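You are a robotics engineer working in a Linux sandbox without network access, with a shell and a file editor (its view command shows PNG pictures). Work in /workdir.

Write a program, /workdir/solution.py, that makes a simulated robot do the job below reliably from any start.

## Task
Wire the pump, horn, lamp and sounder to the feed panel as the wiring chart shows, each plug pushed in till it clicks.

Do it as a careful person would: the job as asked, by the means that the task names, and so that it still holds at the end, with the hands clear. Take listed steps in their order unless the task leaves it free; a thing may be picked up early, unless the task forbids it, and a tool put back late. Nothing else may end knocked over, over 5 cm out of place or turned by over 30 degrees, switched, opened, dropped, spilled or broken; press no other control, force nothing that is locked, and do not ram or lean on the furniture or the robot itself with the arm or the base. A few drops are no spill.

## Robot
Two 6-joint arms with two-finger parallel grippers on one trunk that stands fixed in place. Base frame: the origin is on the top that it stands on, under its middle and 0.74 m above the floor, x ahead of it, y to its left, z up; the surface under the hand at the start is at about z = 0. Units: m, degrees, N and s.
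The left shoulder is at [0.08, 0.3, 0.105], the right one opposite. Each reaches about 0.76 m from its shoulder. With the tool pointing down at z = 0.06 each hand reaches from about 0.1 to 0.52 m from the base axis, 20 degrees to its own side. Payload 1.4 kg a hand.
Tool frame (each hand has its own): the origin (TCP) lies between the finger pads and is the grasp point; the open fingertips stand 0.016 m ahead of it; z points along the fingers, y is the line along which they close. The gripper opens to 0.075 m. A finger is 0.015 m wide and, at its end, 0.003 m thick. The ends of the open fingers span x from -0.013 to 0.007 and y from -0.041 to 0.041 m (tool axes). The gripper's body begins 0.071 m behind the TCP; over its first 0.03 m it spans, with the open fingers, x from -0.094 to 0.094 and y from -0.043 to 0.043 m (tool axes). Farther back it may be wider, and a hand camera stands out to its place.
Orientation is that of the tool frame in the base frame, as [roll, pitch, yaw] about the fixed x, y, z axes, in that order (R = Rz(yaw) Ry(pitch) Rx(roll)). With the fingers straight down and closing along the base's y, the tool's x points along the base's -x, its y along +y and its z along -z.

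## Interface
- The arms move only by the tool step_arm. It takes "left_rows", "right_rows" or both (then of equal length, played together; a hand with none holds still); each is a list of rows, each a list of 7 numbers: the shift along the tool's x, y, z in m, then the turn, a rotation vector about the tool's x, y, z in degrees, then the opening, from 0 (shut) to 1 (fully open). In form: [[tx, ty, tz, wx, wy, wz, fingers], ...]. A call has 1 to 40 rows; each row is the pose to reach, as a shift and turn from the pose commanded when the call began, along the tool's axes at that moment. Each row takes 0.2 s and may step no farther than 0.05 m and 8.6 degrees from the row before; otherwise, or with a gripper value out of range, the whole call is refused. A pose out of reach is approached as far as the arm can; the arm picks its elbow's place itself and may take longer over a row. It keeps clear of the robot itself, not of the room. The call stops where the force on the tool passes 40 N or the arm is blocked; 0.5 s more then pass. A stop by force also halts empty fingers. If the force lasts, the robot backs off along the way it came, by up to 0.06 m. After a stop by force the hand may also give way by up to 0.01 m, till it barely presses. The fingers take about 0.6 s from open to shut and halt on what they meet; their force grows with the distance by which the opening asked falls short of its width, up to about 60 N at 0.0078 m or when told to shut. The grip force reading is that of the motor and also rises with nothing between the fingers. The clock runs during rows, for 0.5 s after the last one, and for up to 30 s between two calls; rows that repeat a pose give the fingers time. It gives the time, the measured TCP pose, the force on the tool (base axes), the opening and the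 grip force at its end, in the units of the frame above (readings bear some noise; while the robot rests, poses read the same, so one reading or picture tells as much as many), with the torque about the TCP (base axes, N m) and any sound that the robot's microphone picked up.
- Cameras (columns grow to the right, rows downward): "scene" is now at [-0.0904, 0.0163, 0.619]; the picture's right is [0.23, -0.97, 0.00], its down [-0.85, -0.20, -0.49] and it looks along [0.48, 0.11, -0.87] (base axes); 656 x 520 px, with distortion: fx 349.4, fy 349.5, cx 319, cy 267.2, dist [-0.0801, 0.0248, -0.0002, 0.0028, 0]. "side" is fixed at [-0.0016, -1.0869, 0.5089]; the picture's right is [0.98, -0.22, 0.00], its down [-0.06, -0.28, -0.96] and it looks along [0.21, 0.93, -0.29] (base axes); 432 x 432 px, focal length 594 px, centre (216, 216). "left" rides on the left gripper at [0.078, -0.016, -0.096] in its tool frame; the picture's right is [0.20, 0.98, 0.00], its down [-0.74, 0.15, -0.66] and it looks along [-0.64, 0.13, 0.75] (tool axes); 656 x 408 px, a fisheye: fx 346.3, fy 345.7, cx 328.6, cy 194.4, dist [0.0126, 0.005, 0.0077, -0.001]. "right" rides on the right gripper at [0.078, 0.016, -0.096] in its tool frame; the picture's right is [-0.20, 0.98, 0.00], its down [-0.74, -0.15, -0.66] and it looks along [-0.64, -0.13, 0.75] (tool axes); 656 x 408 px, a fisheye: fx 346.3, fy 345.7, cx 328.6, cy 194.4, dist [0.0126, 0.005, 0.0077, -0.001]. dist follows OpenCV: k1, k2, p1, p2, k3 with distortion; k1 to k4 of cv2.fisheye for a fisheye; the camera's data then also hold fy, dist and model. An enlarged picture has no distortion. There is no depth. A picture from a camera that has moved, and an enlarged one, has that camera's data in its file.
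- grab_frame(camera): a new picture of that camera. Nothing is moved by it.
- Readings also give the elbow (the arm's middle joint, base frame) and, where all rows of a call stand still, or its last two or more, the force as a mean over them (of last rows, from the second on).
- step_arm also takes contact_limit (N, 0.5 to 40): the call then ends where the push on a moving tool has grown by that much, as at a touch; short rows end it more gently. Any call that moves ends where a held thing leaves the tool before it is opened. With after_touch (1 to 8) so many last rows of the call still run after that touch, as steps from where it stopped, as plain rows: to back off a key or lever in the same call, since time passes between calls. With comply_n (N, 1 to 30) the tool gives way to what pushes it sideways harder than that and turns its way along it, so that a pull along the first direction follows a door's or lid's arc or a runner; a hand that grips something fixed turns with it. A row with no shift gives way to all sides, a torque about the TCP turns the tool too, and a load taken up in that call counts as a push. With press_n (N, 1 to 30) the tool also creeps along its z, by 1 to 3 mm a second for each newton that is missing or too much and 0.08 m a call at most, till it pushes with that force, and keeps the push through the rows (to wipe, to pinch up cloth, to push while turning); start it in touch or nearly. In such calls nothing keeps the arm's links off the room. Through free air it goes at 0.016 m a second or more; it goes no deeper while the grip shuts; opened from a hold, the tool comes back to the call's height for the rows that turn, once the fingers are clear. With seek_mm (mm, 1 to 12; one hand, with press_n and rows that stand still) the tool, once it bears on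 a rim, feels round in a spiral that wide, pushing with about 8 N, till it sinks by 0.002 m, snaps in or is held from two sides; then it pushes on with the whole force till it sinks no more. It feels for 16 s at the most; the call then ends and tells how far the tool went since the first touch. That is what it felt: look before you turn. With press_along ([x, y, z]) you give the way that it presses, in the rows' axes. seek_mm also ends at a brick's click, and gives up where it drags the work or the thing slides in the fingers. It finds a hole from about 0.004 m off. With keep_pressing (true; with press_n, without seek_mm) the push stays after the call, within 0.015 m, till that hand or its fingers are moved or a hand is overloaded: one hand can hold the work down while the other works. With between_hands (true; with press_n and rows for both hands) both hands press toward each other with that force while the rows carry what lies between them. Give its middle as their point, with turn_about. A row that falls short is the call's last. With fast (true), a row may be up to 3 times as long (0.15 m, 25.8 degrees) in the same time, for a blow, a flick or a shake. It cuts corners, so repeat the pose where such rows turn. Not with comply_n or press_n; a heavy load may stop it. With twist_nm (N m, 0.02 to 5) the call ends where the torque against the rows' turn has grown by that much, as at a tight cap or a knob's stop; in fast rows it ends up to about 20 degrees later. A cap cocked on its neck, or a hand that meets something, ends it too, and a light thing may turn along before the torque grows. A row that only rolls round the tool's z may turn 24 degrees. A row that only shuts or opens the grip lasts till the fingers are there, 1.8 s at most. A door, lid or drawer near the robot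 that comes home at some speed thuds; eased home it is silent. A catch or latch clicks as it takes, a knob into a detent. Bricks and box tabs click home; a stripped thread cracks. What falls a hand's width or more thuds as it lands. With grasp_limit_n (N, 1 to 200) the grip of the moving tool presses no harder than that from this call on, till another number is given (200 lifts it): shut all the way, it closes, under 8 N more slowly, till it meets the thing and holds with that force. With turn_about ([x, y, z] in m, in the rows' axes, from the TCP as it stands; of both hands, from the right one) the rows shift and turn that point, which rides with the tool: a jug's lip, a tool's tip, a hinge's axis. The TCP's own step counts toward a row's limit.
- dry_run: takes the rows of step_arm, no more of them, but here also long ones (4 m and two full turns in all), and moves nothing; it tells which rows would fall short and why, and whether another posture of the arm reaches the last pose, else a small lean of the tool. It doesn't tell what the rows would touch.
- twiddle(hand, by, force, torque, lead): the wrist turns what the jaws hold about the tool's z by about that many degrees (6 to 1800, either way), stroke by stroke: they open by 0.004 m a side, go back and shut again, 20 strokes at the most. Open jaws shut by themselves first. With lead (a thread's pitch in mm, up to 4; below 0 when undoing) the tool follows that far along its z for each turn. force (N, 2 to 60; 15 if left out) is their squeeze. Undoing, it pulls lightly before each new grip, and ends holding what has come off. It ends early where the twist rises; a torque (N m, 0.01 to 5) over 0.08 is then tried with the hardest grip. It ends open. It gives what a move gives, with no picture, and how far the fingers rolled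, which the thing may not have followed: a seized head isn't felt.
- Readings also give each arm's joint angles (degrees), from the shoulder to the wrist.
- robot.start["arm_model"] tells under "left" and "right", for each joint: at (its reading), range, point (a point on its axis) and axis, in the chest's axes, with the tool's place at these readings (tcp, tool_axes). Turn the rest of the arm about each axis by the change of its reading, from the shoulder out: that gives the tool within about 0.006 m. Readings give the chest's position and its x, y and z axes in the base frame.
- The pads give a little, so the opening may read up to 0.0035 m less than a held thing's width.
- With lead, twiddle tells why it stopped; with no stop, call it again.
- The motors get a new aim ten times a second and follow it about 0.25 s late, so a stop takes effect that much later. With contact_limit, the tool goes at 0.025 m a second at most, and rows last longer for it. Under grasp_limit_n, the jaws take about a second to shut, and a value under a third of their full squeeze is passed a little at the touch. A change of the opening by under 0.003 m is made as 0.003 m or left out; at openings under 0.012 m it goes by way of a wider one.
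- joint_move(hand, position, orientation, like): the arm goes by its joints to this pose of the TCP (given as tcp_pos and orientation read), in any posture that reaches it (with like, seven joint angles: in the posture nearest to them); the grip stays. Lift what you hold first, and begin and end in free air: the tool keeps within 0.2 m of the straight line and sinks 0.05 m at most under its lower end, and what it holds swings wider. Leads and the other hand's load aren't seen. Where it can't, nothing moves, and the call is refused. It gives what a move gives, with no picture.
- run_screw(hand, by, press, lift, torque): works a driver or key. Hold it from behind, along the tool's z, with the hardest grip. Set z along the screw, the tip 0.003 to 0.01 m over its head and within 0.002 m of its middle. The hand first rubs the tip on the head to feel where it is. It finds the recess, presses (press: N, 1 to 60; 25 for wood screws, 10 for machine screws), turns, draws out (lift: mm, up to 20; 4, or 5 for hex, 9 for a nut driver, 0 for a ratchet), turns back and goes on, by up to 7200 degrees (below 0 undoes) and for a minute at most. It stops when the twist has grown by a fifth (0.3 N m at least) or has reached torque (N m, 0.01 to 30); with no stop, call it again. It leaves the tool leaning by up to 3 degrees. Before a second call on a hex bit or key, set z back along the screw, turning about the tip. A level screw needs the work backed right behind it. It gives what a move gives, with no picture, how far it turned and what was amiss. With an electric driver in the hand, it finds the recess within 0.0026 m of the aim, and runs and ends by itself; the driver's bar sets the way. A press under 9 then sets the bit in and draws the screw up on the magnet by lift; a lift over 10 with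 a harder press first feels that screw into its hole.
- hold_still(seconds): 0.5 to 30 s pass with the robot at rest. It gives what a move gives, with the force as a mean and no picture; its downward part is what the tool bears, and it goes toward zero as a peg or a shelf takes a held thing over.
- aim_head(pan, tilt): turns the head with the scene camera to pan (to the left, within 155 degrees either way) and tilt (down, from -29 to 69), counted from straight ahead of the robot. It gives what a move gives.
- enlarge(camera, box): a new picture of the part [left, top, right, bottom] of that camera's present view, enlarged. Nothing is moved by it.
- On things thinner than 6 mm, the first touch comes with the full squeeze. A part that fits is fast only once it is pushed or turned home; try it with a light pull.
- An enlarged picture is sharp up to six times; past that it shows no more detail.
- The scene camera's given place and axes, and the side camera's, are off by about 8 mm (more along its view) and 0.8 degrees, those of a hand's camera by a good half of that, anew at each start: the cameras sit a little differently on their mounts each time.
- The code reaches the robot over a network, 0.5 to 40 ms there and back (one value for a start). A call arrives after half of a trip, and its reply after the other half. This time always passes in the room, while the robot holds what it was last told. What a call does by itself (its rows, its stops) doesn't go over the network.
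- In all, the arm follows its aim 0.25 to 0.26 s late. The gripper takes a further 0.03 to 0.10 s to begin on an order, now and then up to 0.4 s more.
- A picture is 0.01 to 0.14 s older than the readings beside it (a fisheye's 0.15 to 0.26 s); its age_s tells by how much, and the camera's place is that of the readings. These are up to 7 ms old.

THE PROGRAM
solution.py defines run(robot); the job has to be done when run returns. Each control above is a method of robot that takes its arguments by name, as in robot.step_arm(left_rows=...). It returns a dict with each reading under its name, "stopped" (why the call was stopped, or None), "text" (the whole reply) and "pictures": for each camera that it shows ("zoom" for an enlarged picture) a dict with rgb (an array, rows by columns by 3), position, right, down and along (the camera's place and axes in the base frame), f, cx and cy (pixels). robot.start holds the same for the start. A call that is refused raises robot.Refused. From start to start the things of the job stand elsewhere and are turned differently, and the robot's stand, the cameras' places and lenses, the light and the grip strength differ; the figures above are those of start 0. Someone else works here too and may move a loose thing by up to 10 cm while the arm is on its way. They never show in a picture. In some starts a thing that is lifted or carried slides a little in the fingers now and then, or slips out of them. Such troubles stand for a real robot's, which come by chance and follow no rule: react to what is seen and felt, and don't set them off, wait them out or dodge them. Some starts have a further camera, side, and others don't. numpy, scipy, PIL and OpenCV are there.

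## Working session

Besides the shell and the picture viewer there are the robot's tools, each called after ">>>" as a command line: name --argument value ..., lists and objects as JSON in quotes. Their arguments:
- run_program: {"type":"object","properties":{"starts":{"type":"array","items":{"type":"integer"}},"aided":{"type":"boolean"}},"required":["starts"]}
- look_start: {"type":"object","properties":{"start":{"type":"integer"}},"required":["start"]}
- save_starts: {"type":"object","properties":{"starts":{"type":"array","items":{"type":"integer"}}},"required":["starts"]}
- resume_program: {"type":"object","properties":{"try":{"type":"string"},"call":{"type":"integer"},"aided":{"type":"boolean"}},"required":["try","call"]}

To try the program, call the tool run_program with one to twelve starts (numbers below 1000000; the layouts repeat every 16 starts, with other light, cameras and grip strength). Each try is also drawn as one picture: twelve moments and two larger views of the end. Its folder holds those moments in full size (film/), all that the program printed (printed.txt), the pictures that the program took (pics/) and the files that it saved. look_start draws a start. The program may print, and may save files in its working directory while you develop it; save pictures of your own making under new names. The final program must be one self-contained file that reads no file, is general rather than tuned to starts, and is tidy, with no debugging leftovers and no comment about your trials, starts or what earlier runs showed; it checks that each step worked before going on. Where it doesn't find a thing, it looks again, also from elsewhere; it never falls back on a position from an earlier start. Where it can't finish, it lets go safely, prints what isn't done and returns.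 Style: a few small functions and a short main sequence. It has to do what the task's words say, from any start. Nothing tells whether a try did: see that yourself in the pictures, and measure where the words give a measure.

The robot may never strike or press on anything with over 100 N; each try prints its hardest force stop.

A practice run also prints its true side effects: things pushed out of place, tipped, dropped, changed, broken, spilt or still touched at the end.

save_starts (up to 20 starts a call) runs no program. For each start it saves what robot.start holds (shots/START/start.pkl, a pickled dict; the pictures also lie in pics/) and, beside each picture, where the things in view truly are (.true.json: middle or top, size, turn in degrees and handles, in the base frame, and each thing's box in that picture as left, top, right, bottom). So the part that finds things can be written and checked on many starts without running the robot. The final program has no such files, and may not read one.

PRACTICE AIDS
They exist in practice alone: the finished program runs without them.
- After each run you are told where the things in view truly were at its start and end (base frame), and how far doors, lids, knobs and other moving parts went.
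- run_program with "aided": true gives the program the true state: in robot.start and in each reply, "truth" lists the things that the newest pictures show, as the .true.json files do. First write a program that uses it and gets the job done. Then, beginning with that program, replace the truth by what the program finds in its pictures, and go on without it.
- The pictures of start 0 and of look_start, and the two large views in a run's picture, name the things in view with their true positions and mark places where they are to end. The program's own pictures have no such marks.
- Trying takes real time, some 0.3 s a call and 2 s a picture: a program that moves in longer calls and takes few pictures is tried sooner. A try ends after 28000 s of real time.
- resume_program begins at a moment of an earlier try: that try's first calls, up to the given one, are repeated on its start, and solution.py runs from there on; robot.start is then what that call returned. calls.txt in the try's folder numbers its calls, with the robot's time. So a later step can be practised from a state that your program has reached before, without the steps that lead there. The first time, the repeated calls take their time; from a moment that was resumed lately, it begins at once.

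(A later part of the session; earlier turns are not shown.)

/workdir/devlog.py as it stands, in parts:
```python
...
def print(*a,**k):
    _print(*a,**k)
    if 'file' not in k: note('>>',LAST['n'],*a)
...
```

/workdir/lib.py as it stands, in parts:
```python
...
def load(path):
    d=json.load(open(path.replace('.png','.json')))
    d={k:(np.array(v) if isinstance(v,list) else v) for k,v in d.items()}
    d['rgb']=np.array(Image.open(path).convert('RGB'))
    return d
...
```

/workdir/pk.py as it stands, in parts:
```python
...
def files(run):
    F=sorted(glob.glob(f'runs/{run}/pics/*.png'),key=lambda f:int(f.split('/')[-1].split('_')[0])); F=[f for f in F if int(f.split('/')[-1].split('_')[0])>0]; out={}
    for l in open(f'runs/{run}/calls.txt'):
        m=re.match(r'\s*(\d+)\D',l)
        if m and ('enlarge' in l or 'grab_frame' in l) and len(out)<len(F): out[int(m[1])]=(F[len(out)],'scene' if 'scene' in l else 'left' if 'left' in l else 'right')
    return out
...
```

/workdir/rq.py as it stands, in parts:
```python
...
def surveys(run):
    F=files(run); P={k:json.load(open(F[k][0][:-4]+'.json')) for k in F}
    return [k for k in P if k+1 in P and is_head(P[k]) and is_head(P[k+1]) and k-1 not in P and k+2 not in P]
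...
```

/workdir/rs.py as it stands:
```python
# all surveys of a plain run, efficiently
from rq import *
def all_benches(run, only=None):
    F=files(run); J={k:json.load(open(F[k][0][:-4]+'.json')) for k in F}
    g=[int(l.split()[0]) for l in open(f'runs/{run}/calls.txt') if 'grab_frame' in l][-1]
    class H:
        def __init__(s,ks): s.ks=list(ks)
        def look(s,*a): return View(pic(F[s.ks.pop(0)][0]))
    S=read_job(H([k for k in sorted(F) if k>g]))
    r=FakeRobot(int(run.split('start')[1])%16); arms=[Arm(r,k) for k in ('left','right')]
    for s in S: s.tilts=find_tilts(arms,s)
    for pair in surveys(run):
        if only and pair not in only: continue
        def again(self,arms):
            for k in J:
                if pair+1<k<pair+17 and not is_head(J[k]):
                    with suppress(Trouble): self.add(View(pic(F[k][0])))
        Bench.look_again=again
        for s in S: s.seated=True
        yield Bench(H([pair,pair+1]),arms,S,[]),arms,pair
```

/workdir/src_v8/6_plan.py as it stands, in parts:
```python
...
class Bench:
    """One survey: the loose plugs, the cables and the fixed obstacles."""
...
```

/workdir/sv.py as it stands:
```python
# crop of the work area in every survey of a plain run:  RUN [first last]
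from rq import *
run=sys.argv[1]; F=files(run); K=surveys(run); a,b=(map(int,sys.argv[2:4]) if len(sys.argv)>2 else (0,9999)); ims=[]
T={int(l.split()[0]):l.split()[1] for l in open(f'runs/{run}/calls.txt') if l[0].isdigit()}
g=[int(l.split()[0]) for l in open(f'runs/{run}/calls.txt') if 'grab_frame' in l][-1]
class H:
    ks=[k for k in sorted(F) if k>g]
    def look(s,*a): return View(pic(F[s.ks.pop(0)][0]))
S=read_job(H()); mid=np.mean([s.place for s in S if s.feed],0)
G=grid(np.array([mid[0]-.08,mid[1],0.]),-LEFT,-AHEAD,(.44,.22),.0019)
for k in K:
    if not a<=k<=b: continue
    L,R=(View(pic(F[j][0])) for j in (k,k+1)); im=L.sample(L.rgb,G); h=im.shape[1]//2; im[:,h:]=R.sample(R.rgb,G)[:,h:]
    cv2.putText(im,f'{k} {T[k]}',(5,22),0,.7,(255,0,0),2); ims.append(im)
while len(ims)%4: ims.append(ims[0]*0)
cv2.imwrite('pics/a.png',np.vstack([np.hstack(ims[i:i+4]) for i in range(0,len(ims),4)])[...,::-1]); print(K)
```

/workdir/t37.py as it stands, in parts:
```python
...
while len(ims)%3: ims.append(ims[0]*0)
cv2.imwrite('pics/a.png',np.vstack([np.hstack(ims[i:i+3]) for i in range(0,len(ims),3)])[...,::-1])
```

>>> run_program --starts '[128,129,130,131,132,133,134,135,152,153,154,155]'

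```text
start 128: the program ran to its end; ended at 1069 s after 848 calls; force stops 0; side effects: none; picture: runs/034_start128/film.png
truly, at the start (base frame, m): orange lead middle [0.323, 0.043, 0.003]; orange plug middle [0.355, 0.285, 0.008], turned -8.0 degrees; orange plug middle [0.291, -0.2, 0.008], turned 173.0 degrees; grey lead middle [0.177, 0.077, 0.003]; grey plug middle [0.183, 0.322, 0.008], turned -2.0 degrees; grey plug middle [0.17, -0.168, 0.008], turned 179.0 degrees; brown lead middle [0.391, 0.05, 0.003]; brown plug middle [0.398, 0.294, 0.008], turned -2.0 degrees; brown plug middle [0.385, -0.195, 0.008], turned 179.0 degrees; purple lead middle [0.234, 0.084, 0.003]; purple plug middle [0.234, 0.329, 0.008], turned 0.0 degrees; purple plug middle [0.234, -0.16, 0.008], turned -180.0 degrees; yellow fuse middle [0.41, -0.315, 0.022], turned -90.0 degrees; red fuse middle [0.41, -0.355, 0.022], turned -90.0 degrees; blue fuse middle [0.41, -0.395, 0.022], turned -90.0 degrees; fuse rack middle [0.41, -0.395, 0.011], turned 0.0 degrees
truly, at the end (base frame, m): orange lead middle [0.297, 0.215, 0.013]; orange plug middle [0.41, 0.31, 0.034], turned -90.0 degrees; orange plug middle [0.41, 0.192, 0.034], turned -89.0 degrees; grey lead middle [0.292, 0.028, 0.015]; grey plug middle [0.41, 0.144, 0.034], turned -92.0 degrees; grey plug middle [0.41, -0.07, 0.034], turned 84.0 degrees; brown lead middle [0.314, 0.266, 0.02]; brown plug middle [0.41, 0.43, 0.034], turned -90.0 degrees; brown plug middle [0.41, 0.096, 0.034], turned -90.0 degrees; purple lead middle [0.293, -0.066, 0.015]; purple plug middle [0.41, 0.048, 0.034], turned 91.0 degrees; purple plug middle [0.41, -0.19, 0.034], turned 88.0 degrees; new blue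 valve middle [0.055, 0.71, 0.013], turned -90.0 degrees; green scrap tray middle [0.245, 0.69, 0.013], turned -90.0 degrees; white rocker switch middle [0.24, -0.465, 0.017], turned -98.0 degrees; blue rocker switch middle [0.24, -0.407, 0.017], turned -94.0 degrees
All plugs are seated.

start 129: the program ran to its end; ended at 1508 s after 979 calls; force stops 0; side effects: none; picture: runs/034_start129/film.png
truly, at the start (base frame, m): orange lead middle [0.293, 0.152, 0.004]; orange plug middle [0.343, 0.392, 0.007], turned -9.0 degrees; orange plug middle [0.251, -0.089, 0.007], turned 169.0 degrees; grey lead middle [0.151, 0.036, 0.003]; grey plug middle [0.138, 0.281, 0.008], turned 3.0 degrees; grey plug middle [0.166, -0.208, 0.008], turned -177.0 degrees; brown lead middle [0.34, 0.069, 0.003]; brown plug middle [0.347, 0.314, 0.008], turned -2.0 degrees; brown plug middle [0.333, -0.176, 0.008], turned -3.0 degrees; purple lead middle [0.317, 0.162, 0.009]; purple plug middle [0.294, 0.405, 0.007], turned 179.0 degrees; purple plug middle [0.32, -0.08, 0.007], turned -9.0 degrees; yellow fuse middle [0.36, -0.365, 0.022], turned -90.0 degrees; red fuse middle [0.36, -0.405, 0.022], turned -90.0 degrees; blue fuse middle [0.36, -0.445, 0.022], turned -90.0 degrees; fuse rack middle [0.36, -0.445, 0.011], turned 0.0 degrees
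truly, at the end (base frame, m): orange lead middle [0.241, 0.222, 0.016]; orange plug middle [0.36, 0.26, 0.034], turned -90.0 degrees; orange plug middle [0.36, 0.142, 0.034], turned -89.0 degrees; grey lead middle [0.239, -0.012, 0.015]; grey plug middle [0.36, 0.094, 0.034], turned -93.0 degrees; grey plug middle [0.36, -0.12, 0.033], turned -73.0 degrees; brown lead middle [0.265, 0.212, 0.013]; brown plug middle [0.36, 0.38, 0.034], turned 91.0 degrees; brown plug middle [0.36, 0.046, 0.034], turned 90.0 degrees; purple lead middle [0.242, -0.12, 0.015]; purple plug middle [0.36, -0.002, 0.034], turned 90.0 degrees; purple plug middle [0.36, -0.24, 0.034], turned 90.0 degrees; new blue valve middle [0.005, 0.66, 0.013], turned -90.0 degrees; new red valve middle [0.075, 0.66, 0.013], turned -90.0 degrees; deck wash pump middle [0.122, 0.83, 0.065], turned -90.0 degrees; green scrap tray middle [0.195, 0.64, 0.013], turned -90.0 degrees
All plugs are seated.

start 130: the program ran to its end; ended at 1074 s after 848 calls; force stops 0; side effects: none; picture: runs/034_start130/film.png
truly, at the start (base frame, m): orange lead middle [0.319, -0.112, 0.005]; orange plug middle [0.408, 0.113, 0.007], turned -29.0 degrees; orange plug middle [0.26, -0.35, 0.007], turned 162.0 degrees; grey lead middle [0.182, -0.028, 0.003]; grey plug middle [0.176, 0.217, 0.008], turned 1.0 degrees; grey plug middle [0.188, -0.273, 0.008], turned -178.0 degrees; brown lead middle [0.357, -0.033, 0.003]; brown plug middle [0.364, 0.211, 0.008], turned -8.0 degrees; brown plug middle [0.351, -0.277, 0.008], turned 176.0 degrees; purple lead middle [0.3, 0.111, 0.003]; purple plug middle [0.358, 0.349, 0.008], turned -14.0 degrees; purple plug middle [0.243, -0.127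, 0.008], turned 166.0 degrees; yellow fuse middle [0.41, -0.415, 0.022], turned -90.0 degrees; red fuse middle [0.41, -0.455, 0.022], turned -90.0 degrees; blue fuse middle [0.41, -0.495, 0.022], turned -90.0 degrees; fuse rack middle [0.41, -0.495, 0.011], turned 0.0 degrees
truly, at the end (base frame, m): orange lead middle [0.292, 0.174, 0.015]; orange plug middle [0.41, 0.21, 0.034], turned -91.0 degrees; orange plug middle [0.41, 0.092, 0.033], turned -84.0 degrees; grey lead middle [0.294, -0.04, 0.017]; grey plug middle [0.409, 0.044, 0.035], turned -86.0 degrees; grey plug middle [0.409, -0.169, 0.034], turned -93.0 degrees; brown lead middle [0.337, 0.151, 0.023]; brown plug middle [0.409, 0.329, 0.034], turned -88.0 degrees; brown plug middle [0.41, -0.004, 0.034], turned 88.0 degrees; purple lead middle [0.297, -0.158, 0.013]; purple plug middle [0.41, -0.052, 0.034], turned 91.0 degrees; purple plug middle [0.41, -0.29, 0.034], turned 89.0 degrees; new blue valve middle [0.055, 0.61, 0.013], turned -90.0 degrees; green scrap tray middle [0.245, 0.59, 0.013], turned -90.0 degrees; white rocker switch middle [0.24, -0.565, 0.017], turned -98.0 degrees; blue rocker switch middle [0.24, -0.507, 0.017], turned -94.0 degrees
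Starting afresh: the fingers do not hold the orange lead as they should.
All plugs are seated.

start 131: the program ran to its end; ended at 977 s after 784 calls; force stops 0; side effects: none; picture: runs/034_start131/film.png
truly, at the start (base frame, m): orange lead middle [0.29, -0.145, 0.004]; orange plug middle [0.25, 0.089, 0.007], turned 24.0 degrees; orange plug middle [0.261, -0.385, 0.007], turned 168.0 degrees; grey lead middle [0.188, -0.131, 0.003]; grey plug middle [0.219, 0.112, 0.008], turned -7.0 degrees; brown lead middle [0.36, 0.059, 0.003]; brown plug middle [0.358, 0.303, 0.008], turned 0.0 degrees; brown plug middle [0.362, -0.186, 0.008], turned -180.0 degrees; purple lead middle [0.244, -0.063, 0.004]; purple plug middle [0.229, 0.182, 0.007], turned 3.0 degrees; purple plug middle [0.264, -0.307, 0.007], turned -176.0 degrees; yellow fuse middle [0.41, -0.465, 0.022], turned -90.0 degrees; red fuse middle [0.41, -0.505, 0.022], turned -90.0 degrees; blue fuse middle [0.41, -0.545, 0.022], turned -90.0 degrees; fuse rack middle [0.41, -0.545, 0.011], turned 0.0 degrees; yellow rocker switch middle [0.24, -0.499, 0.017], turned -90.0 degrees
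truly, at the end (base frame, m): orange lead middle [0.29, 0.074, 0.016]; orange plug middle [0.41, 0.16, 0.034], turned -90.0 degrees; orange plug middle [0.41, 0.042, 0.034], turned -88.0 degrees; grey lead middle [0.289, -0.118, 0.016]; grey plug middle [0.409, -0.006, 0.035], turned 75.0 degrees; grey plug middle [0.41, -0.22, 0.034], turned 22.0 degrees; brown lead middle [0.315, 0.117, 0.014]; brown plug middle [0.41, 0.28, 0.034], turned -90.0 degrees; brown plug middle [0.41, -0.054, 0.034], turned -89.0 degrees; purple lead middle [0.294, -0.218, 0.016]; purple plug middle [0.41, -0.102, 0.034], turned -90.0 degrees; purple plug middle [0.41, -0.34, 0.034], turned -89.0 degrees; deck wash pump middle [0.172, 0.73, 0.065], turned -90.0 degrees; new blue valve middle [0.055, 0.56, 0.013], turned -90.0 degrees; white rocker switch middle [0.24, -0.615, 0.017], turned -98.0 degrees; blue rocker switch middle [0.24, -0.557, 0.017], turned -94.0 degrees
Starting afresh: the fingers do not hold the grey lead as they should.
All plugs are seated.

start 132: the program ran to its end; ended at 1001 s after 770 calls; force stops 0; side effects: none; picture: runs/034_start132/film.png
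truly, at the start (base frame, m): orange lead middle [0.226, -0.04, 0.007]; orange plug middle [0.226, 0.202, 0.007], turned 166.0 degrees; orange plug middle [0.256, -0.282, 0.007], turned 6.0 degrees; grey lead middle [0.135, 0.068, 0.003]; grey plug middle [0.151, 0.313, 0.008], turned -4.0 degrees; grey plug middle [0.12, -0.176, 0.008], turned 176.0 degrees; brown lead middle [0.308, 0.053, 0.004]; brown plug middle [0.249, 0.289, 0.007], turned 22.0 degrees; brown plug middle [0.331, -0.189, 0.007], turned -178.0 degrees; purple lead middle [0.261, 0.102, 0.003]; purple plug middle [0.323, 0.338, 0.008], turned 173.0 degrees; purple plug middle [0.192, -0.133, 0.008], turned -14.0 degrees; yellow fuse middle [0.36, -0.415, 0.022], turned -90.0 degrees; red fuse middle [0.36, -0.455, 0.022], turned -90.0 degrees; blue fuse middle [0.36, -0.495, 0.022], turned -90.0 degrees; fuse rack middle [0.36, -0.495, 0.011], turned 0.0 degrees
truly, at the end (base frame, m): orange lead middle [0.234, 0.133, 0.017]; orange plug middle [0.36, 0.21, 0.034], turned 91.0 degrees; orange plug middle [0.36, 0.092, 0.034], turned 90.0 degrees; grey lead middle [0.239, -0.064, 0.015]; grey plug middle [0.36, 0.044, 0.034], turned 95.0 degrees; grey plug middle [0.36, -0.17, 0.033], turned 55.0 degrees; brown lead middle [0.276, 0.175, 0.013]; brown plug middle [0.36, 0.33, 0.034], turned -91.0 degrees; brown plug middle [0.36, -0.004, 0.034], turned -90.0 degrees; purple lead middle [0.249, -0.154, 0.013]; purple plug middle [0.36, -0.052, 0.034], turned 90.0 degrees; purple plug middle [0.36, -0.29, 0.034], turned 88.0 degrees; new red valve middle [0.075, 0.61, 0.013], turned -90.0 degrees; white rocker switch middle [0.19, -0.565, 0.017], turned -98.0 degrees; blue rocker switch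 middle [0.19, -0.507, 0.017], turned -94.0 degrees; green scrap tray middle [0.195, 0.59, 0.013], turned -90.0 degrees
Starting afresh: the fingers do not hold the grey lead as they should.
All plugs are seated.

start 133: the program ran to its end; ended at 1032 s after 807 calls; force stops 0; side effects: none; picture: runs/034_start133/film.png
truly, at the start (base frame, m): orange lead middle [0.275, -0.101, 0.003]; orange plug middle [0.289, 0.143, 0.008], turned -3.0 degrees; orange plug middle [0.262, -0.346, 0.008], turned 177.0 degrees; grey lead middle [0.217, 0.054, 0.003]; grey plug middle [0.236, 0.298, 0.008], turned -4.0 degrees; grey plug middle [0.199, -0.19, 0.008], turned 176.0 degrees; brown lead middle [0.348, -0.091, 0.003]; brown plug middle [0.369, 0.152, 0.008], turned -5.0 degrees; brown plug middle [0.327, -0.335, 0.008], turned 175.0 degrees; purple lead middle [0.383, 0.065, 0.003]; purple plug middle [0.401, 0.309, 0.008], turned -4.0 degrees; purple plug middle [0.367, -0.18, 0.008], turned 176.0 degrees; yellow fuse middle [0.41, -0.465, 0.022], turned -90.0 degrees; red fuse middle [0.41, -0.505, 0.022], turned -90.0 degrees; blue fuse middle [0.41, -0.545, 0.022], turned -90.0 degrees; fuse rack middle [0.41, -0.545, 0.011], turned 0.0 degrees
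truly, at the end (base frame, m): orange lead middle [0.285, 0.107, 0.014]; orange plug middle [0.41, 0.16, 0.034], turned 94.0 degrees; orange plug middle [0.41, 0.042, 0.034], turned 89.0 degrees; grey lead middle [0.291, -0.111, 0.015]; grey plug middle [0.41, -0.006, 0.034], turned -92.0 degrees; grey plug middle [0.41, -0.22, 0.034], turned -90.0 degrees; brown lead middle [0.314, 0.111, 0.018]; brown plug middle [0.41, 0.28, 0.034], turned -91.0 degrees; brown plug middle [0.41, -0.054, 0.034], turned -89.0 degrees; purple lead middle [0.294, -0.216, 0.014]; purple plug middle [0.41, -0.102, 0.034], turned 90.0 degrees; purple plug middle [0.41, -0.34, 0.034], turned 86.0 degrees; deck wash pump middle [0.172, 0.73, 0.065], turned -90.0 degrees; new blue valve middle [0.055, 0.56, 0.013], turned -90.0 degrees; black pump head middle [0.125, 0.9, 0.02], turned 0.0 degrees; white rocker switch middle [0.24, -0.615, 0.017], turned -98.0 degrees
All plugs are seated.

start 134: the program ran to its end; ended at 1124 s after 856 calls; force stops 0; side effects: none; picture: runs/034_start134/film.png
truly, at the start (base frame, m): orange lead middle [0.303, -0.098, 0.004]; orange plug middle [0.323, 0.146, 0.007], turned 177.0 degrees; orange plug middle [0.273, -0.341, 0.007], turned -5.0 degrees; grey lead middle [0.215, 0.1, 0.003]; grey plug middle [0.253, 0.342, 0.008], turned -9.0 degrees; grey plug middle [0.178, -0.142, 0.008], turned 171.0 degrees; brown lead middle [0.33, -0.017, 0.003]; brown plug middle [0.313, 0.227, 0.008], turned -177.0 degrees; brown plug middle [0.349, -0.261, 0.008], turned 2.0 degrees; purple lead middle [0.152, 0.019, 0.003]; purple plug middle [0.165, 0.263, 0.008], turned -3.0 degrees; purple plug middle [0.14, -0.226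, 0.008], turned 177.0 degrees; yellow fuse middle [0.36, -0.415, 0.022], turned -90.0 degrees; red fuse middle [0.36, -0.455, 0.022], turned -90.0 degrees; blue fuse middle [0.36, -0.495, 0.022], turned -90.0 degrees; fuse rack middle [0.36, -0.495, 0.011], turned 0.0 degrees
truly, at the end (base frame, m): orange lead middle [0.242, 0.174, 0.015]; orange plug middle [0.36, 0.21, 0.034], turned 90.0 degrees; orange plug middle [0.359, 0.092, 0.035], turned 96.0 degrees; grey lead middle [0.241, -0.054, 0.015]; grey plug middle [0.36, 0.044, 0.034], turned -90.0 degrees; grey plug middle [0.36, -0.17, 0.034], turned -87.0 degrees; brown lead middle [0.265, 0.166, 0.013]; brown plug middle [0.36, 0.33, 0.033], turned -116.0 degrees; brown plug middle [0.36, -0.004, 0.034], turned 88.0 degrees; purple lead middle [0.243, -0.169, 0.015]; purple plug middle [0.36, -0.052, 0.034], turned 90.0 degrees; purple plug middle [0.36, -0.29, 0.034], turned 89.0 degrees; new red valve middle [0.075, 0.61, 0.013], turned -90.0 degrees; white rocker switch middle [0.19, -0.565, 0.017], turned -98.0 degrees; green scrap tray middle [0.195, 0.59, 0.013], turned -90.0 degrees; blue rocker switch middle [0.19, -0.507, 0.017], turned -94.0 degrees
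Starting afresh: a pose is out of the right arm's reach.
All plugs are seated.

start 135: the program ran to its end; ended at 1110 s after 922 calls; force stops 0; side effects: none; picture: runs/034_start135/film.png
truly, at the start (base frame, m): orange lead middle [0.335, 0.022, 0.003]; orange plug middle [0.342, 0.267, 0.008], turned -1.0 degrees; orange plug middle [0.33, -0.223, 0.008], turned -2.0 degrees; grey lead middle [0.128, 0.025, 0.003]; grey plug middle [0.129, 0.27, 0.008], turned 0.0 degrees; grey plug middle [0.127, -0.22, 0.008], turned 180.0 degrees; brown lead middle [0.275, -0.013, 0.003]; brown plug middle [0.291, 0.231, 0.008], turned -4.0 degrees; brown plug middle [0.258, -0.257, 0.008], turned 176.0 degrees; purple lead middle [0.283, 0.124, 0.004]; purple plug middle [0.278, 0.368, 0.007], turned -1.0 degrees; purple plug middle [0.339, -0.11, 0.007], turned -155.0 degrees; yellow fuse middle [0.36, -0.415, 0.022], turned -90.0 degrees; red fuse middle [0.36, -0.455, 0.022], turned -90.0 degrees; blue fuse middle [0.36, -0.495, 0.022], turned -90.0 degrees; fuse rack middle [0.36, -0.495, 0.011], turned 0.0 degrees
truly, at the end (base frame, m): orange lead middle [0.262, 0.088, 0.024]; orange plug middle [0.36, 0.21, 0.033], turned -93.0 degrees; orange plug middle [0.36, 0.092, 0.033], turned -83.0 degrees; grey lead middle [0.284, -0.042, 0.031]; grey plug middle [0.36, 0.044, 0.034], turned 90.0 degrees; grey plug middle [0.36, -0.17, 0.033], turned 85.0 degrees; brown lead middle [0.281, 0.139, 0.018]; brown plug middle [0.36, 0.33, 0.034], turned -90.0 degrees; brown plug middle [0.36, -0.004, 0.034], turned -91.0 degrees; purple lead middle [0.294, -0.126, 0.017]; purple plug middle [0.36, -0.052, 0.034], turned 91.0 degrees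; purple plug middle [0.359, -0.289, 0.034], turned -89.0 degrees; new blue valve middle [0.005, 0.61, 0.013], turned -90.0 degrees; new red valve middle [0.075, 0.61, 0.013], turned -90.0 degrees; white rocker switch middle [0.19, -0.565, 0.017], turned -98.0 degrees; green scrap tray middle [0.195, 0.59, 0.013], turned -90.0 degrees
Starting afresh: the right arm fell short of its aim.
All plugs are seated.

start 152: the program ran to its end; ended at 1985 s after 1199 calls; force stops 0; side effects: none; picture: runs/034_start152/film.png
truly, at the start (base frame, m): orange lead middle [0.249, -0.018, 0.005]; orange plug middle [0.299, 0.22, 0.007], turned -7.0 degrees; orange plug middle [0.195, -0.256, 0.007], turned 170.0 degrees; grey lead middle [0.12, -0.098, 0.003]; grey plug middle [0.113, 0.147, 0.008], turned 2.0 degrees; grey plug middle [0.128, -0.343, 0.008], turned -178.0 degrees; brown lead middle [0.261, 0.055, 0.007]; brown plug middle [0.251, 0.298, 0.007], turned -173.0 degrees; brown plug middle [0.261, -0.188, 0.007], turned 1.0 degrees; purple lead middle [0.226, 0.148, 0.005]; purple plug middle [0.172, 0.387, 0.007], turned -167.0 degrees; purple plug middle [0.293, -0.087, 0.008], turned 32.0 degrees; yellow fuse middle [0.31, -0.415, 0.022], turned -90.0 degrees; red fuse middle [0.31, -0.455, 0.022], turned -90.0 degrees; blue fuse middle [0.31, -0.495, 0.022], turned -90.0 degrees; fuse rack middle [0.31, -0.495, 0.011], turned 0.0 degrees
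truly, at the end (base frame, m): orange lead middle [0.185, 0.15, 0.017]; orange plug middle [0.31, 0.21, 0.034], turned -91.0 degrees; orange plug middle [0.31, 0.092, 0.034], turned -88.0 degrees; grey lead middle [0.193, -0.048, 0.017]; grey plug middle [0.31, 0.044, 0.034], turned 91.0 degrees; grey plug middle [0.31, -0.17, 0.034], turned -88.0 degrees; brown lead middle [0.212, 0.159, 0.017]; brown plug middle [0.309, 0.329, 0.034], turned 92.0 degrees; brown plug middle [0.309, -0.004, 0.034], turned 89.0 degrees; purple lead middle [0.195, -0.16, 0.013]; purple plug middle [0.31, -0.052, 0.034], turned 94.0 degrees; purple plug middle [0.31, -0.29, 0.034], turned -88.0 degrees; green scrap tray middle [0.145, 0.59, 0.013], turned -90.0 degrees; blue rocker switch middle [0.14, -0.507, 0.017], turned -94.0 degrees; green rocker switch middle [0.218, -0.565, 0.017], turned -86.0 degrees; yellow rocker switch middle [0.14, -0.449, 0.017], turned -90.0 degrees
Starting afresh: the grey lead is not where it was seen.
Starting afresh: a pose is out of the left arm's reach.
All plugs are seated.

start 153: the program ran to its end; ended at 1366 s after 953 calls; force stops 0; side effects: none; picture: runs/034_start153/film.png
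truly, at the start (base frame, m): orange lead middle [0.231, -0.131, 0.003]; orange plug middle [0.221, 0.113, 0.008], turned 2.0 degrees; orange plug middle [0.241, -0.376, 0.008], turned -178.0 degrees; grey lead middle [0.148, -0.087, 0.003]; grey plug middle [0.166, 0.157, 0.008], turned -4.0 degrees; grey plug middle [0.131, -0.331, 0.008], turned 176.0 degrees; brown lead middle [0.34, 0.026, 0.003]; brown plug middle [0.344, 0.271, 0.008], turned -1.0 degrees; brown plug middle [0.337, -0.219, 0.008], turned 179.0 degrees; purple lead middle [0.275, -0.029, 0.003]; purple plug middle [0.259, 0.215, 0.008], turned 4.0 degrees; purple plug middle [0.293, -0.273, 0.008], turned -176.0 degrees; yellow fuse middle [0.36, -0.465, 0.022], turned -90.0 degrees; red fuse middle [0.36, -0.505, 0.022], turned -90.0 degrees; blue fuse middle [0.36, -0.545, 0.022], turned -90.0 degrees; fuse rack middle [0.36, -0.545, 0.011], turned 0.0 degrees
truly, at the end (base frame, m): orange lead middle [0.234, 0.101, 0.015]; orange plug middle [0.36, 0.16, 0.034], turned 97.0 degrees; orange plug middle [0.36, 0.042, 0.034], turned 88.0 degrees; grey lead middle [0.238, -0.113, 0.02]; grey plug middle [0.36, -0.006, 0.034], turned 90.0 degrees; grey plug middle [0.36, -0.22, 0.034], turned 90.0 degrees; brown lead middle [0.265, 0.116, 0.013]; brown plug middle [0.36, 0.28, 0.034], turned -90.0 degrees; brown plug middle [0.36, -0.054, 0.034], turned -88.0 degrees; purple lead middle [0.243, -0.219, 0.014]; purple plug middle [0.36, -0.102, 0.034], turned -91.0 degrees; purple plug middle [0.359, -0.34, 0.033], turned -80.0 degrees; deck wash pump middle [0.122, 0.73, 0.065], turned -90.0 degrees; new blue valve middle [0.005, 0.56, 0.013], turned -90.0 degrees; new red valve middle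 [0.075, 0.56, 0.013], turned -90.0 degrees; black pump head middle [0.075, 0.9, 0.02], turned 0.0 degrees
Starting afresh: a pose is out of the left arm's reach.
All plugs are seated.

start 154: the program ran to its end; ended at 1007 s after 810 calls; force stops 0; side effects: none; picture: runs/034_start154/film.png
truly, at the start (base frame, m): orange lead middle [0.294, 0.034, 0.007]; orange plug middle [0.335, 0.276, 0.007], turned -9.0 degrees; orange plug middle [0.263, -0.21, 0.007], turned 173.0 degrees; grey lead middle [0.141, 0.239, 0.003]; grey plug middle [0.204, 0.475, 0.008], turned -15.0 degrees; grey plug middle [0.079, 0.002, 0.008], turned 165.0 degrees; brown lead middle [0.322, 0.133, 0.004]; brown plug middle [0.292, 0.375, 0.007], turned 6.0 degrees; brown plug middle [0.322, -0.11, 0.007], turned 168.0 degrees; purple lead middle [0.261, 0.239, 0.003]; purple plug middle [0.258, 0.483, 0.008], turned 1.0 degrees; purple plug middle [0.265, -0.006, 0.008], turned -179.0 degrees; yellow fuse middle [0.36, -0.315, 0.022], turned -90.0 degrees; red fuse middle [0.36, -0.355, 0.022], turned -90.0 degrees; blue fuse middle [0.36, -0.395, 0.022], turned -90.0 degrees; fuse rack middle [0.36, -0.395, 0.011], turned 0.0 degrees
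truly, at the end (base frame, m): orange lead middle [0.238, 0.246, 0.018]; orange plug middle [0.36, 0.31, 0.034], turned -91.0 degrees; orange plug middle [0.36, 0.192, 0.033], turned -90.0 degrees; grey lead middle [0.239, 0.038, 0.016]; grey plug middle [0.36, 0.144, 0.034], turned 93.0 degrees; grey plug middle [0.36, -0.07, 0.034], turned 89.0 degrees; brown lead middle [0.264, 0.266, 0.013]; brown plug middle [0.36, 0.43, 0.033], turned -94.0 degrees; brown plug middle [0.36, 0.096, 0.033], turned 73.0 degrees; purple lead middle [0.244, -0.079, 0.013]; purple plug middle [0.36, 0.048, 0.034], turned 92.0 degrees; purple plug middle [0.36, -0.19, 0.034], turned 90.0 degrees; new red valve middle [0.075, 0.71, 0.013], turned -90.0 degrees; green scrap tray middle [0.195, 0.69, 0.013], turned -90.0 degrees; white rocker switch middle [0.19, -0.465, 0.017], turned -98.0 degrees; blue rocker switch middle [0.19, -0.407, 0.017], turned -94.0 degrees
Starting afresh: the socket's ring is not in view.
All plugs are seated.

start 155: the program ran to its end; ended at 832 s after 596 calls; force stops 0; side effects: none; picture: runs/034_start155/film.png
truly, at the start (base frame, m): orange lead middle [0.386, -0.003, 0.003]; orange plug middle [0.377, 0.242, 0.008], turned 2.0 degrees; orange plug middle [0.396, -0.248, 0.008], turned -178.0 degrees; grey lead middle [0.205, -0.022, 0.003]; grey plug middle [0.212, 0.221, 0.008], turned 2.0 degrees; grey plug middle [0.232, -0.264, 0.008], turned -166.0 degrees; brown lead middle [0.35, -0.009, 0.003]; brown plug middle [0.344, 0.235, 0.008], turned 1.0 degrees; brown plug middle [0.356, -0.254, 0.008], turned -179.0 degrees; purple lead middle [0.203, -0.1, 0.005]; purple plug middle [0.261, 0.137, 0.007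], turned 170.0 degrees; purple plug middle [0.167, -0.34, 0.007], turned 2.0 degrees; yellow fuse middle [0.41, -0.465, 0.022], turned -90.0 degrees; red fuse middle [0.41, -0.505, 0.022], turned -90.0 degrees; blue fuse middle [0.41, -0.545, 0.022], turned -90.0 degrees; fuse rack middle [0.41, -0.545, 0.011], turned 0.0 degrees
truly, at the end (base frame, m): orange lead middle [0.285, 0.091, 0.016]; orange plug middle [0.41, 0.16, 0.034], turned -91.0 degrees; orange plug middle [0.41, 0.042, 0.034], turned -88.0 degrees; grey lead middle [0.29, -0.112, 0.016]; grey plug middle [0.41, -0.006, 0.034], turned -90.0 degrees; grey plug middle [0.41, -0.22, 0.034], turned -90.0 degrees; brown lead middle [0.314, 0.113, 0.014]; brown plug middle [0.41, 0.28, 0.034], turned 90.0 degrees; brown plug middle [0.41, -0.054, 0.034], turned 87.0 degrees; purple lead middle [0.293, -0.218, 0.015]; purple plug middle [0.41, -0.102, 0.034], turned 89.0 degrees; purple plug middle [0.41, -0.34, 0.034], turned 89.0 degrees; deck wash pump middle [0.172, 0.73, 0.065], turned -90.0 degrees; new blue valve middle [0.055, 0.56, 0.013], turned -90.0 degrees; black pump head middle [0.125, 0.9, 0.02], turned 0.0 degrees; new red valve middle [0.125, 0.56, 0.013], turned -90.0 degrees
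All plugs are seated.
```

```bash
cd /workdir; cmp solution.py solution_v8.py && cmp solution.py runs/034_start155/solution.py && echo same; ls runs/034_start128/film; python3 - <<'EOF'
import cv2,numpy as np,glob
ims=[]
for s in [128,129,130,131,132,133,134,135,152,153,154,155]:
    f=sorted(glob.glob(f'runs/034_start{s}/film/*'))
    f=[x for x in f if 'scene' in x or True]
    im=cv2.imread(f'runs/034_start{s}/film.png')[400:600,960:1280]
    big=[x for x in f if cv2.imread(x) is not None]
    im=cv2.imread(big[11]); h,w=im.shape[:2]
    im=cv2.resize(im[int(.15*h):int(.8*h),int(.1*w):int(.9*w)],(620,400),interpolation=cv2.INTER_CUBIC)
    cv2.putText(im,str(s),(5,25),0,.8,(0,0,255),2); ims.append(im)
cv2.imwrite('pics/a.png',np.vstack([np.hstack(ims[i:i+3]) for i in range(0,12,3)]))
EOF
```

```text
same
00_0s.png
01_37s.png
02_73s.png
03_114s.png
04_174s.png
05_245s.png
06_377s.png
07_520s.png
08_680s.png
09_795s.png
10_933s.png
11_1069s.png
```

View /workdir/pics/a.png

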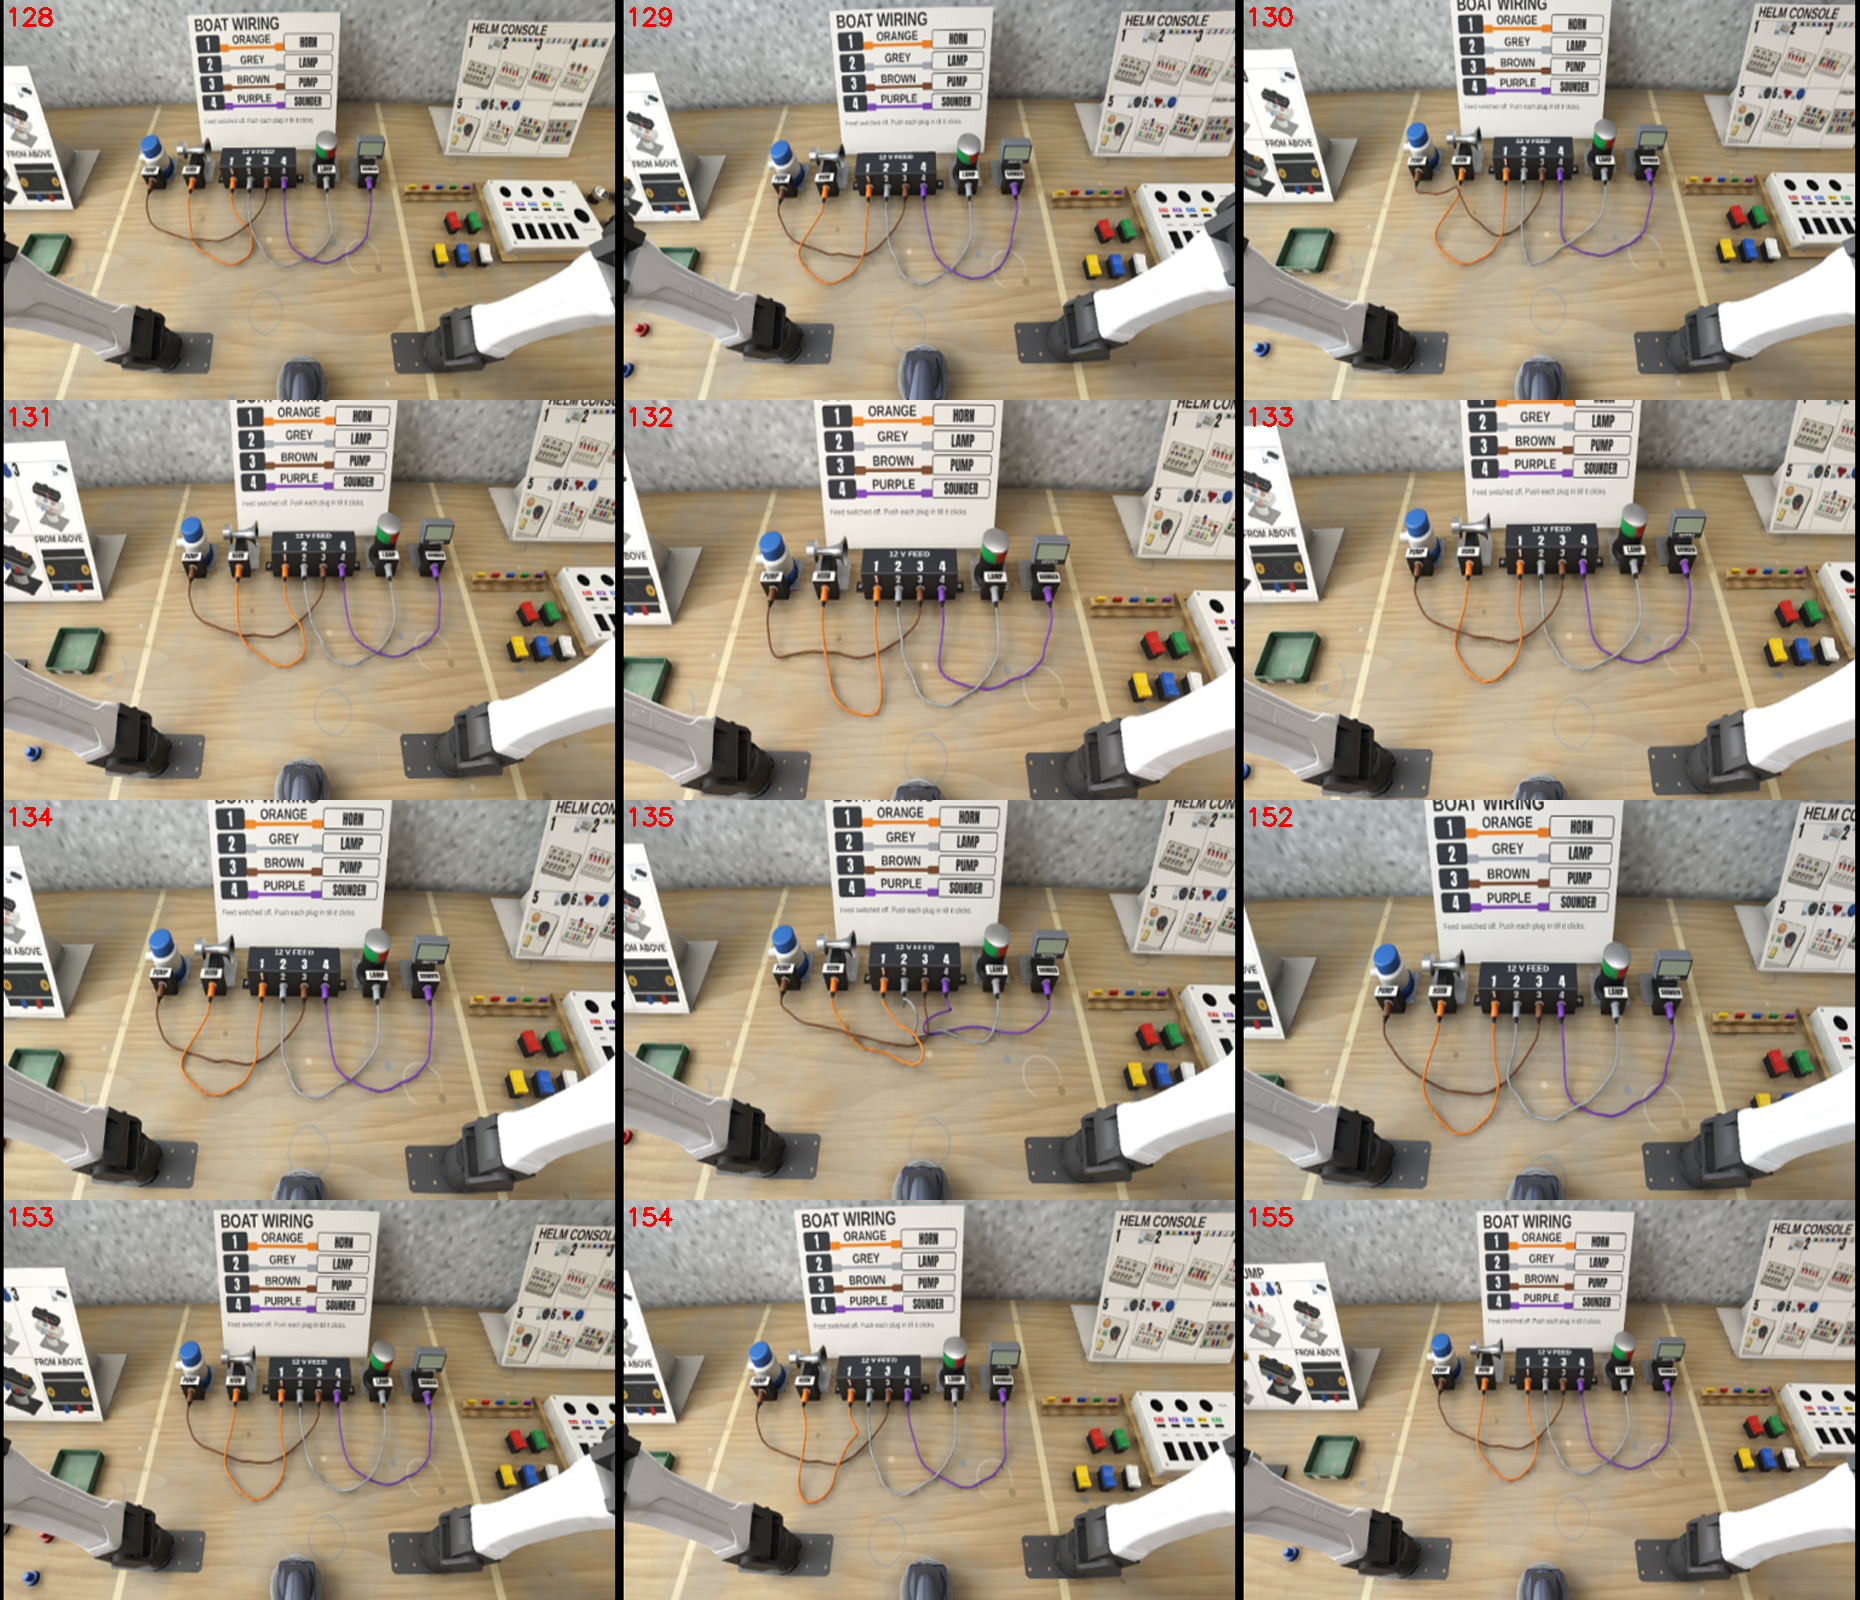

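```bash
cd /workdir; cat > t40.py <<'EOF'
from rs import *
for run in sys.argv[1:]:
    C=[l.split() for l in open(f'runs/{run}/calls.txt') if l[0].isdigit()]
    K=surveys(run)+[len(C)]; out=[]
    F=files(run); J={k:json.load(open(F[k][0][:-4]+'.json')) for k in F}
    states=[]
    Bench.loose_plugs=lambda s,c,l: [None]*0
    for b,arms,k in all_benches(run): states.append(''.join(s.colour[0] if s.seated else '-' for s in b.sockets))
    print(run,' '.join(f'{k}:{s}' for k,s in zip(K,states)),flush=True)
    if run[-3:] in('130','131','132'):
        for a,z in zip(K,K[1:]):
            print('   ',a,''.join({'step_arm':'s','dry_run':'.','enlarge':'E'}.get(c[3],'?') for c in C if a<=int(c[0])<z))
EOF
ls runs | grep ^034 > l.txt; (head -6 l.txt | OMP_NUM_THREADS=1 xargs python3 t40.py > a.out 2>&1) & (tail -6 l.txt | OMP_NUM_THREADS=1 xargs python3 t40.py > b.out 2>&1); wait; cat a.out b.out
```

```text
034_start128 53:-------- 100:-------- 154:-----b-- 208:-o---b-- 264:-o-g-b-- 314:-o-g-b-- 369:-o-g-b-p 423:oo-g-b-p 484:oo-g-bpp 536:oo-g-bpp 594:oo-gbbpp 642:oo-gbbpp 692:oo-gbbpp 739:oo-gbbpp
034_start129 55:-------- 110:-o------ 153:-o------ 208:-o---b-- 256:-o---b-- 316:-o---b-p 388:-o--bb-p 461:-o-gbb-p 538:-o-gbb-p 614:-oggbb-p 695:-oggbb-p 770:-oggbb-p 820:-oggbb-p 875:ooggbb-p
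034_start130 53:--g----- 103:--g----- 158:--g--b-- 214:--g--b-- 269:--g--b-p 322:-og--b-p 379:-og--b-p 435:-ogg-b-p 497:-ogg-bpp 556:-ogg-bpp 589:-ogg-bpp 640:-ogg-bpp 686:-ogg-bpp 742:oogg-bpp
    53 EE.........s.sE.sEsssEssssssEss.sssssssssssssss.ss
    103 EE.s.sE.sEsEsssssEss..ssE..sEE.sssEssEssssssssssssss.ss
    158 EE.................s.sE.sEsEsssssEss.ssssssssssssssss.ss
    214 EE.s.sE.sEsEsssssEss..ssE..sEE.sssEssEssssssssssssss.ss
    269 EE.s.sE.sEsEsssssEss..sE..sEE.sssEssEsssssssssssss.ss
    322 EE................s.sE.sEssEssssssEss.ssssssssssssssss.ss
    379 EE.s.sE.sEsssEssssssEss..sE..sEE.sssEssEsssssssssssss.ss
    435 EE......s.sE.sEssEssssssEss..sE..sEE.sssEssEsssssssssssssss.ss
    497 EE...s.sE.sEssEssssssEss..sE..sEE.sssEssEsssssssssssssss.ss
    556 EE..s.sE.sE.sE.sssssssssssssss.ss
    589 EE..s.sE.sE.sE.sssssssssssssss.sssssssssssssssss.ss
    640 EE.....s.sE.sEsEsssssEss.ssssssssssssssssss.ss
    686 EE.s.sE.sEssEsssssEss..sE..sEE.sssEssEsssssssssssssss.ss
    742 EE.s.sE.sEsEssssssEss..sE..sEE.sssEssEssssssssssssss.ssEEEEEEEEEE.s.sE.sEsssEssssssEssssssssss.ssEEEEEEEEE
034_start131 54:-------- 111:--g--b-- 184:--g--b-- 241:-og--b-- 298:-og--b-p 348:-og--b-p 401:-ogg-b-p 458:-oggbb-p 521:oo-gbb-p 582:ooggbbpp 618:ooggbbpp 667:oo-gbbpp 718:oo-gbbpp
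    54 EE.s.sE.sEsssEssssssEss..sE..sEE.sssEssEssssssssssssss.ss
    111 EE............................s.sE.sEsssEssssssEss.sssssssssssssssssss.ss
    184 EE.s.sE.sEsssEssssssEss..sE..sEE.sssEssEssssssssssssss.ss
    241 EE.s.sE.sEsEsssssssEss..ssE..sEE.sssEssEssssssssssssss.ss
    298 EE......s.sE.sEsssEssssssEss.ssssssssssssssssss.ss
    348 EE.s.sE.sEsEsssssEss..sE..sEE.sssEssEsssssssssssss.ss
    401 EE.s.sE.sEsEsssssssEss..sE..sEE.sssEssEsssssssssssssss.ss
    458 EE.....s.sE.sEsssEsssssssEss..sE..sEE.sssEssEsssssssssssssss.ss
    521 EE.....s.sE.sEsssEssssssEss..sE..sEE.sssEssEssssssssssssss.ss
    582 EE..s.sE.sE.sE.ssssssssssssssssss.ss
    618 EE..s.sE.sE.sE.sssssssssssssssss.sssssssssssss.ss
    667 EE..s.sE.sE.sE.sssssssssssssssss.sssssssssssssss.ss
    718 EE.s.sE.sEssEssssssEss..sE..sEE.sssEssEsssssssssssssss.ssEEEEEEEEE
034_start132 55:-------- 96:-------- 150:-----b-- 205:-----b-- 259:-----b-p 298:-----b-p 354:-o---b-p 410:-o-g-b-p 470:-o-g-bpp 527:oo-g-bpp 587:oo-gbbpp 631:oo-gbbpp 663:oo-gbbpp 704:oo-gbbpp
    55 EE.......s.sE.sEsEssssEss.ssssssssssss.ss
    96 EE.s.sE.sEsEsssssEss..ssE..sEE.sssEssEsssssssssssss.ss
    150 EE.................s.sE.sEsEsssssssEss.sssssssssssss.ss
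    205 EE.s.sE.sEsEsssssEss..sE..sEE.sssEssEssssssssssssss.ss
    259 EE......s.sE.sEsEssssEss.sssssssssss.ss
    298 EE.s.sE.sEsEssssEss..sE..sEE.sEE.sssEssEsssssssssssss.ss
    354 EE.s.sE.sEssEsssssEss..sE..sEE.sssEssEsssssssssssssss.ss
    410 EE......s.sE.sEsEssssssEss..sE..sEE.sssEssEssssssssssssss.ss
    470 EE.s.sE.sEsssEssssssEss..sE..sEE.sssEssEssssssssssssss.ss
    527 EE.....s.sE.sEsEssssssEss..sE..sEE.sssEssEsssssssssssssss.ss
    587 EE...s.sE.sE.sE.ssssssssssssss.ssssssssss.ss
    631 EE..s.sE.sE.sE.ssssssssssssss.ss
    663 EE..s.sE.sE.sE.sssssssssss.sssssssssss.ss
    704 EE.s.sE.sEsEsssssssEss..sE..sEE.sssEssEsssssssssssssss.ssEEEEEEEEE
034_start133 55:-------- 101:-------- 155:--g----p 202:--g----p 257:--g--b-p 314:-----bpp 375:-o---bpp 425:-og--bpp 482:-o-g-bpp 538:-ogg-bpp 589:-ogg-bpp 646:-oggbbpp 695:-oggbbpp 743:-oggbbpp
034_start134 55:-------- 105:-------- 161:-----b-- 240:-o---b-- 295:-o-g-b-- 352:-o-gbb-- 401:-o-gbb-- 485:-o-gbb-p 548:-o-gbbpp 611:-oggbbpp 659:-oggbbpp 705:-oggbbpp 752:-oggbbpp
034_start135 55:-------- 109:-o------ 168:-o-----p 227:oo-----p 267:oo-----p 324:oo-----p 386:oo-g---p 426:oo-g---p 486:oo-gb--p 576:oo-gbb-p 636:ooggbb-p 676:-oggbb-p 735:ooggbb-p
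034_start152 67:-------- 123:-------- 169:-------- 231:-------p 302:-----b-p 363:-o---b-p 419:oo---b-p 491:oo--bb-p 567:oog-bb-p 634:oog-bb-p 706:oog-bbpp 773:oog-bbpp 823:oog-bbpp 851:oog-bbpp 886:oog-bbpp 947:oog-bbpp 995:oog-bbpp 1046:oog-bbpp 1093:oog-bbpp
034_start153 55:-------- 115:-----b-- 170:-----b-p 228:-o---b-p 285:-o--bb-p 354:oo--bb-p 371:oo--bb-p 421:oo--bb-p 484:oo--bbpp 537:oo--bbpp 613:oo--bbpp 673:oo--bbpp 745:oo-gbbpp 803:oo-gbbpp 846:oo-gbbpp
034_start154 57:-------- 110:-o------ 168:-o---b-- 217:-----b-- 271:-o---b-- 326:-o---b-p 384:-o--bb-p 442:oo--bb-p 553:oo-gbb-p 594:oo-gbb-p 650:oo-gbbpp
034_start155 55:-------- 109:-o------ 163:-o---b-- 234:oo---b-- 287:oo-g-b-- 324:oo-g-b-- 378:oo-g-b-p 434:oo-gbb-p 492:ooggbb-p 532:ooggbb-p
```

```bash
cd /workdir; python3 sv.py 034_start135 570 740; cp pics/a.png pics/b1.png; python3 sv.py 034_start154 100 280; python3 - <<'EOF'
import cv2,numpy as np
a,b=cv2.imread('pics/b1.png'),cv2.imread('pics/a.png'); cv2.imwrite('pics/a.png',np.vstack([a,b]))
EOF
cmp solution.py solution_v8.py && echo final-is-v8; grep -nE "open\(|pickle|truth|imwrite|TODO" solution.py; grep -n "print(" solution.py
```

```text
[55, 109, 168, 227, 267, 324, 386, 426, 486, 576, 636, 676, 735]
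[57, 110, 168, 217, 271, 326, 384, 442, 553, 594, 650]
final-is-v8
1351:        print(f"Starting afresh: {trouble}.")
1385:        print(f"Giving up: {trouble}.")
1389:        print("All plugs are seated.")
1391:        print("Not done:", ", ".join(missing) or "the whole job")
```

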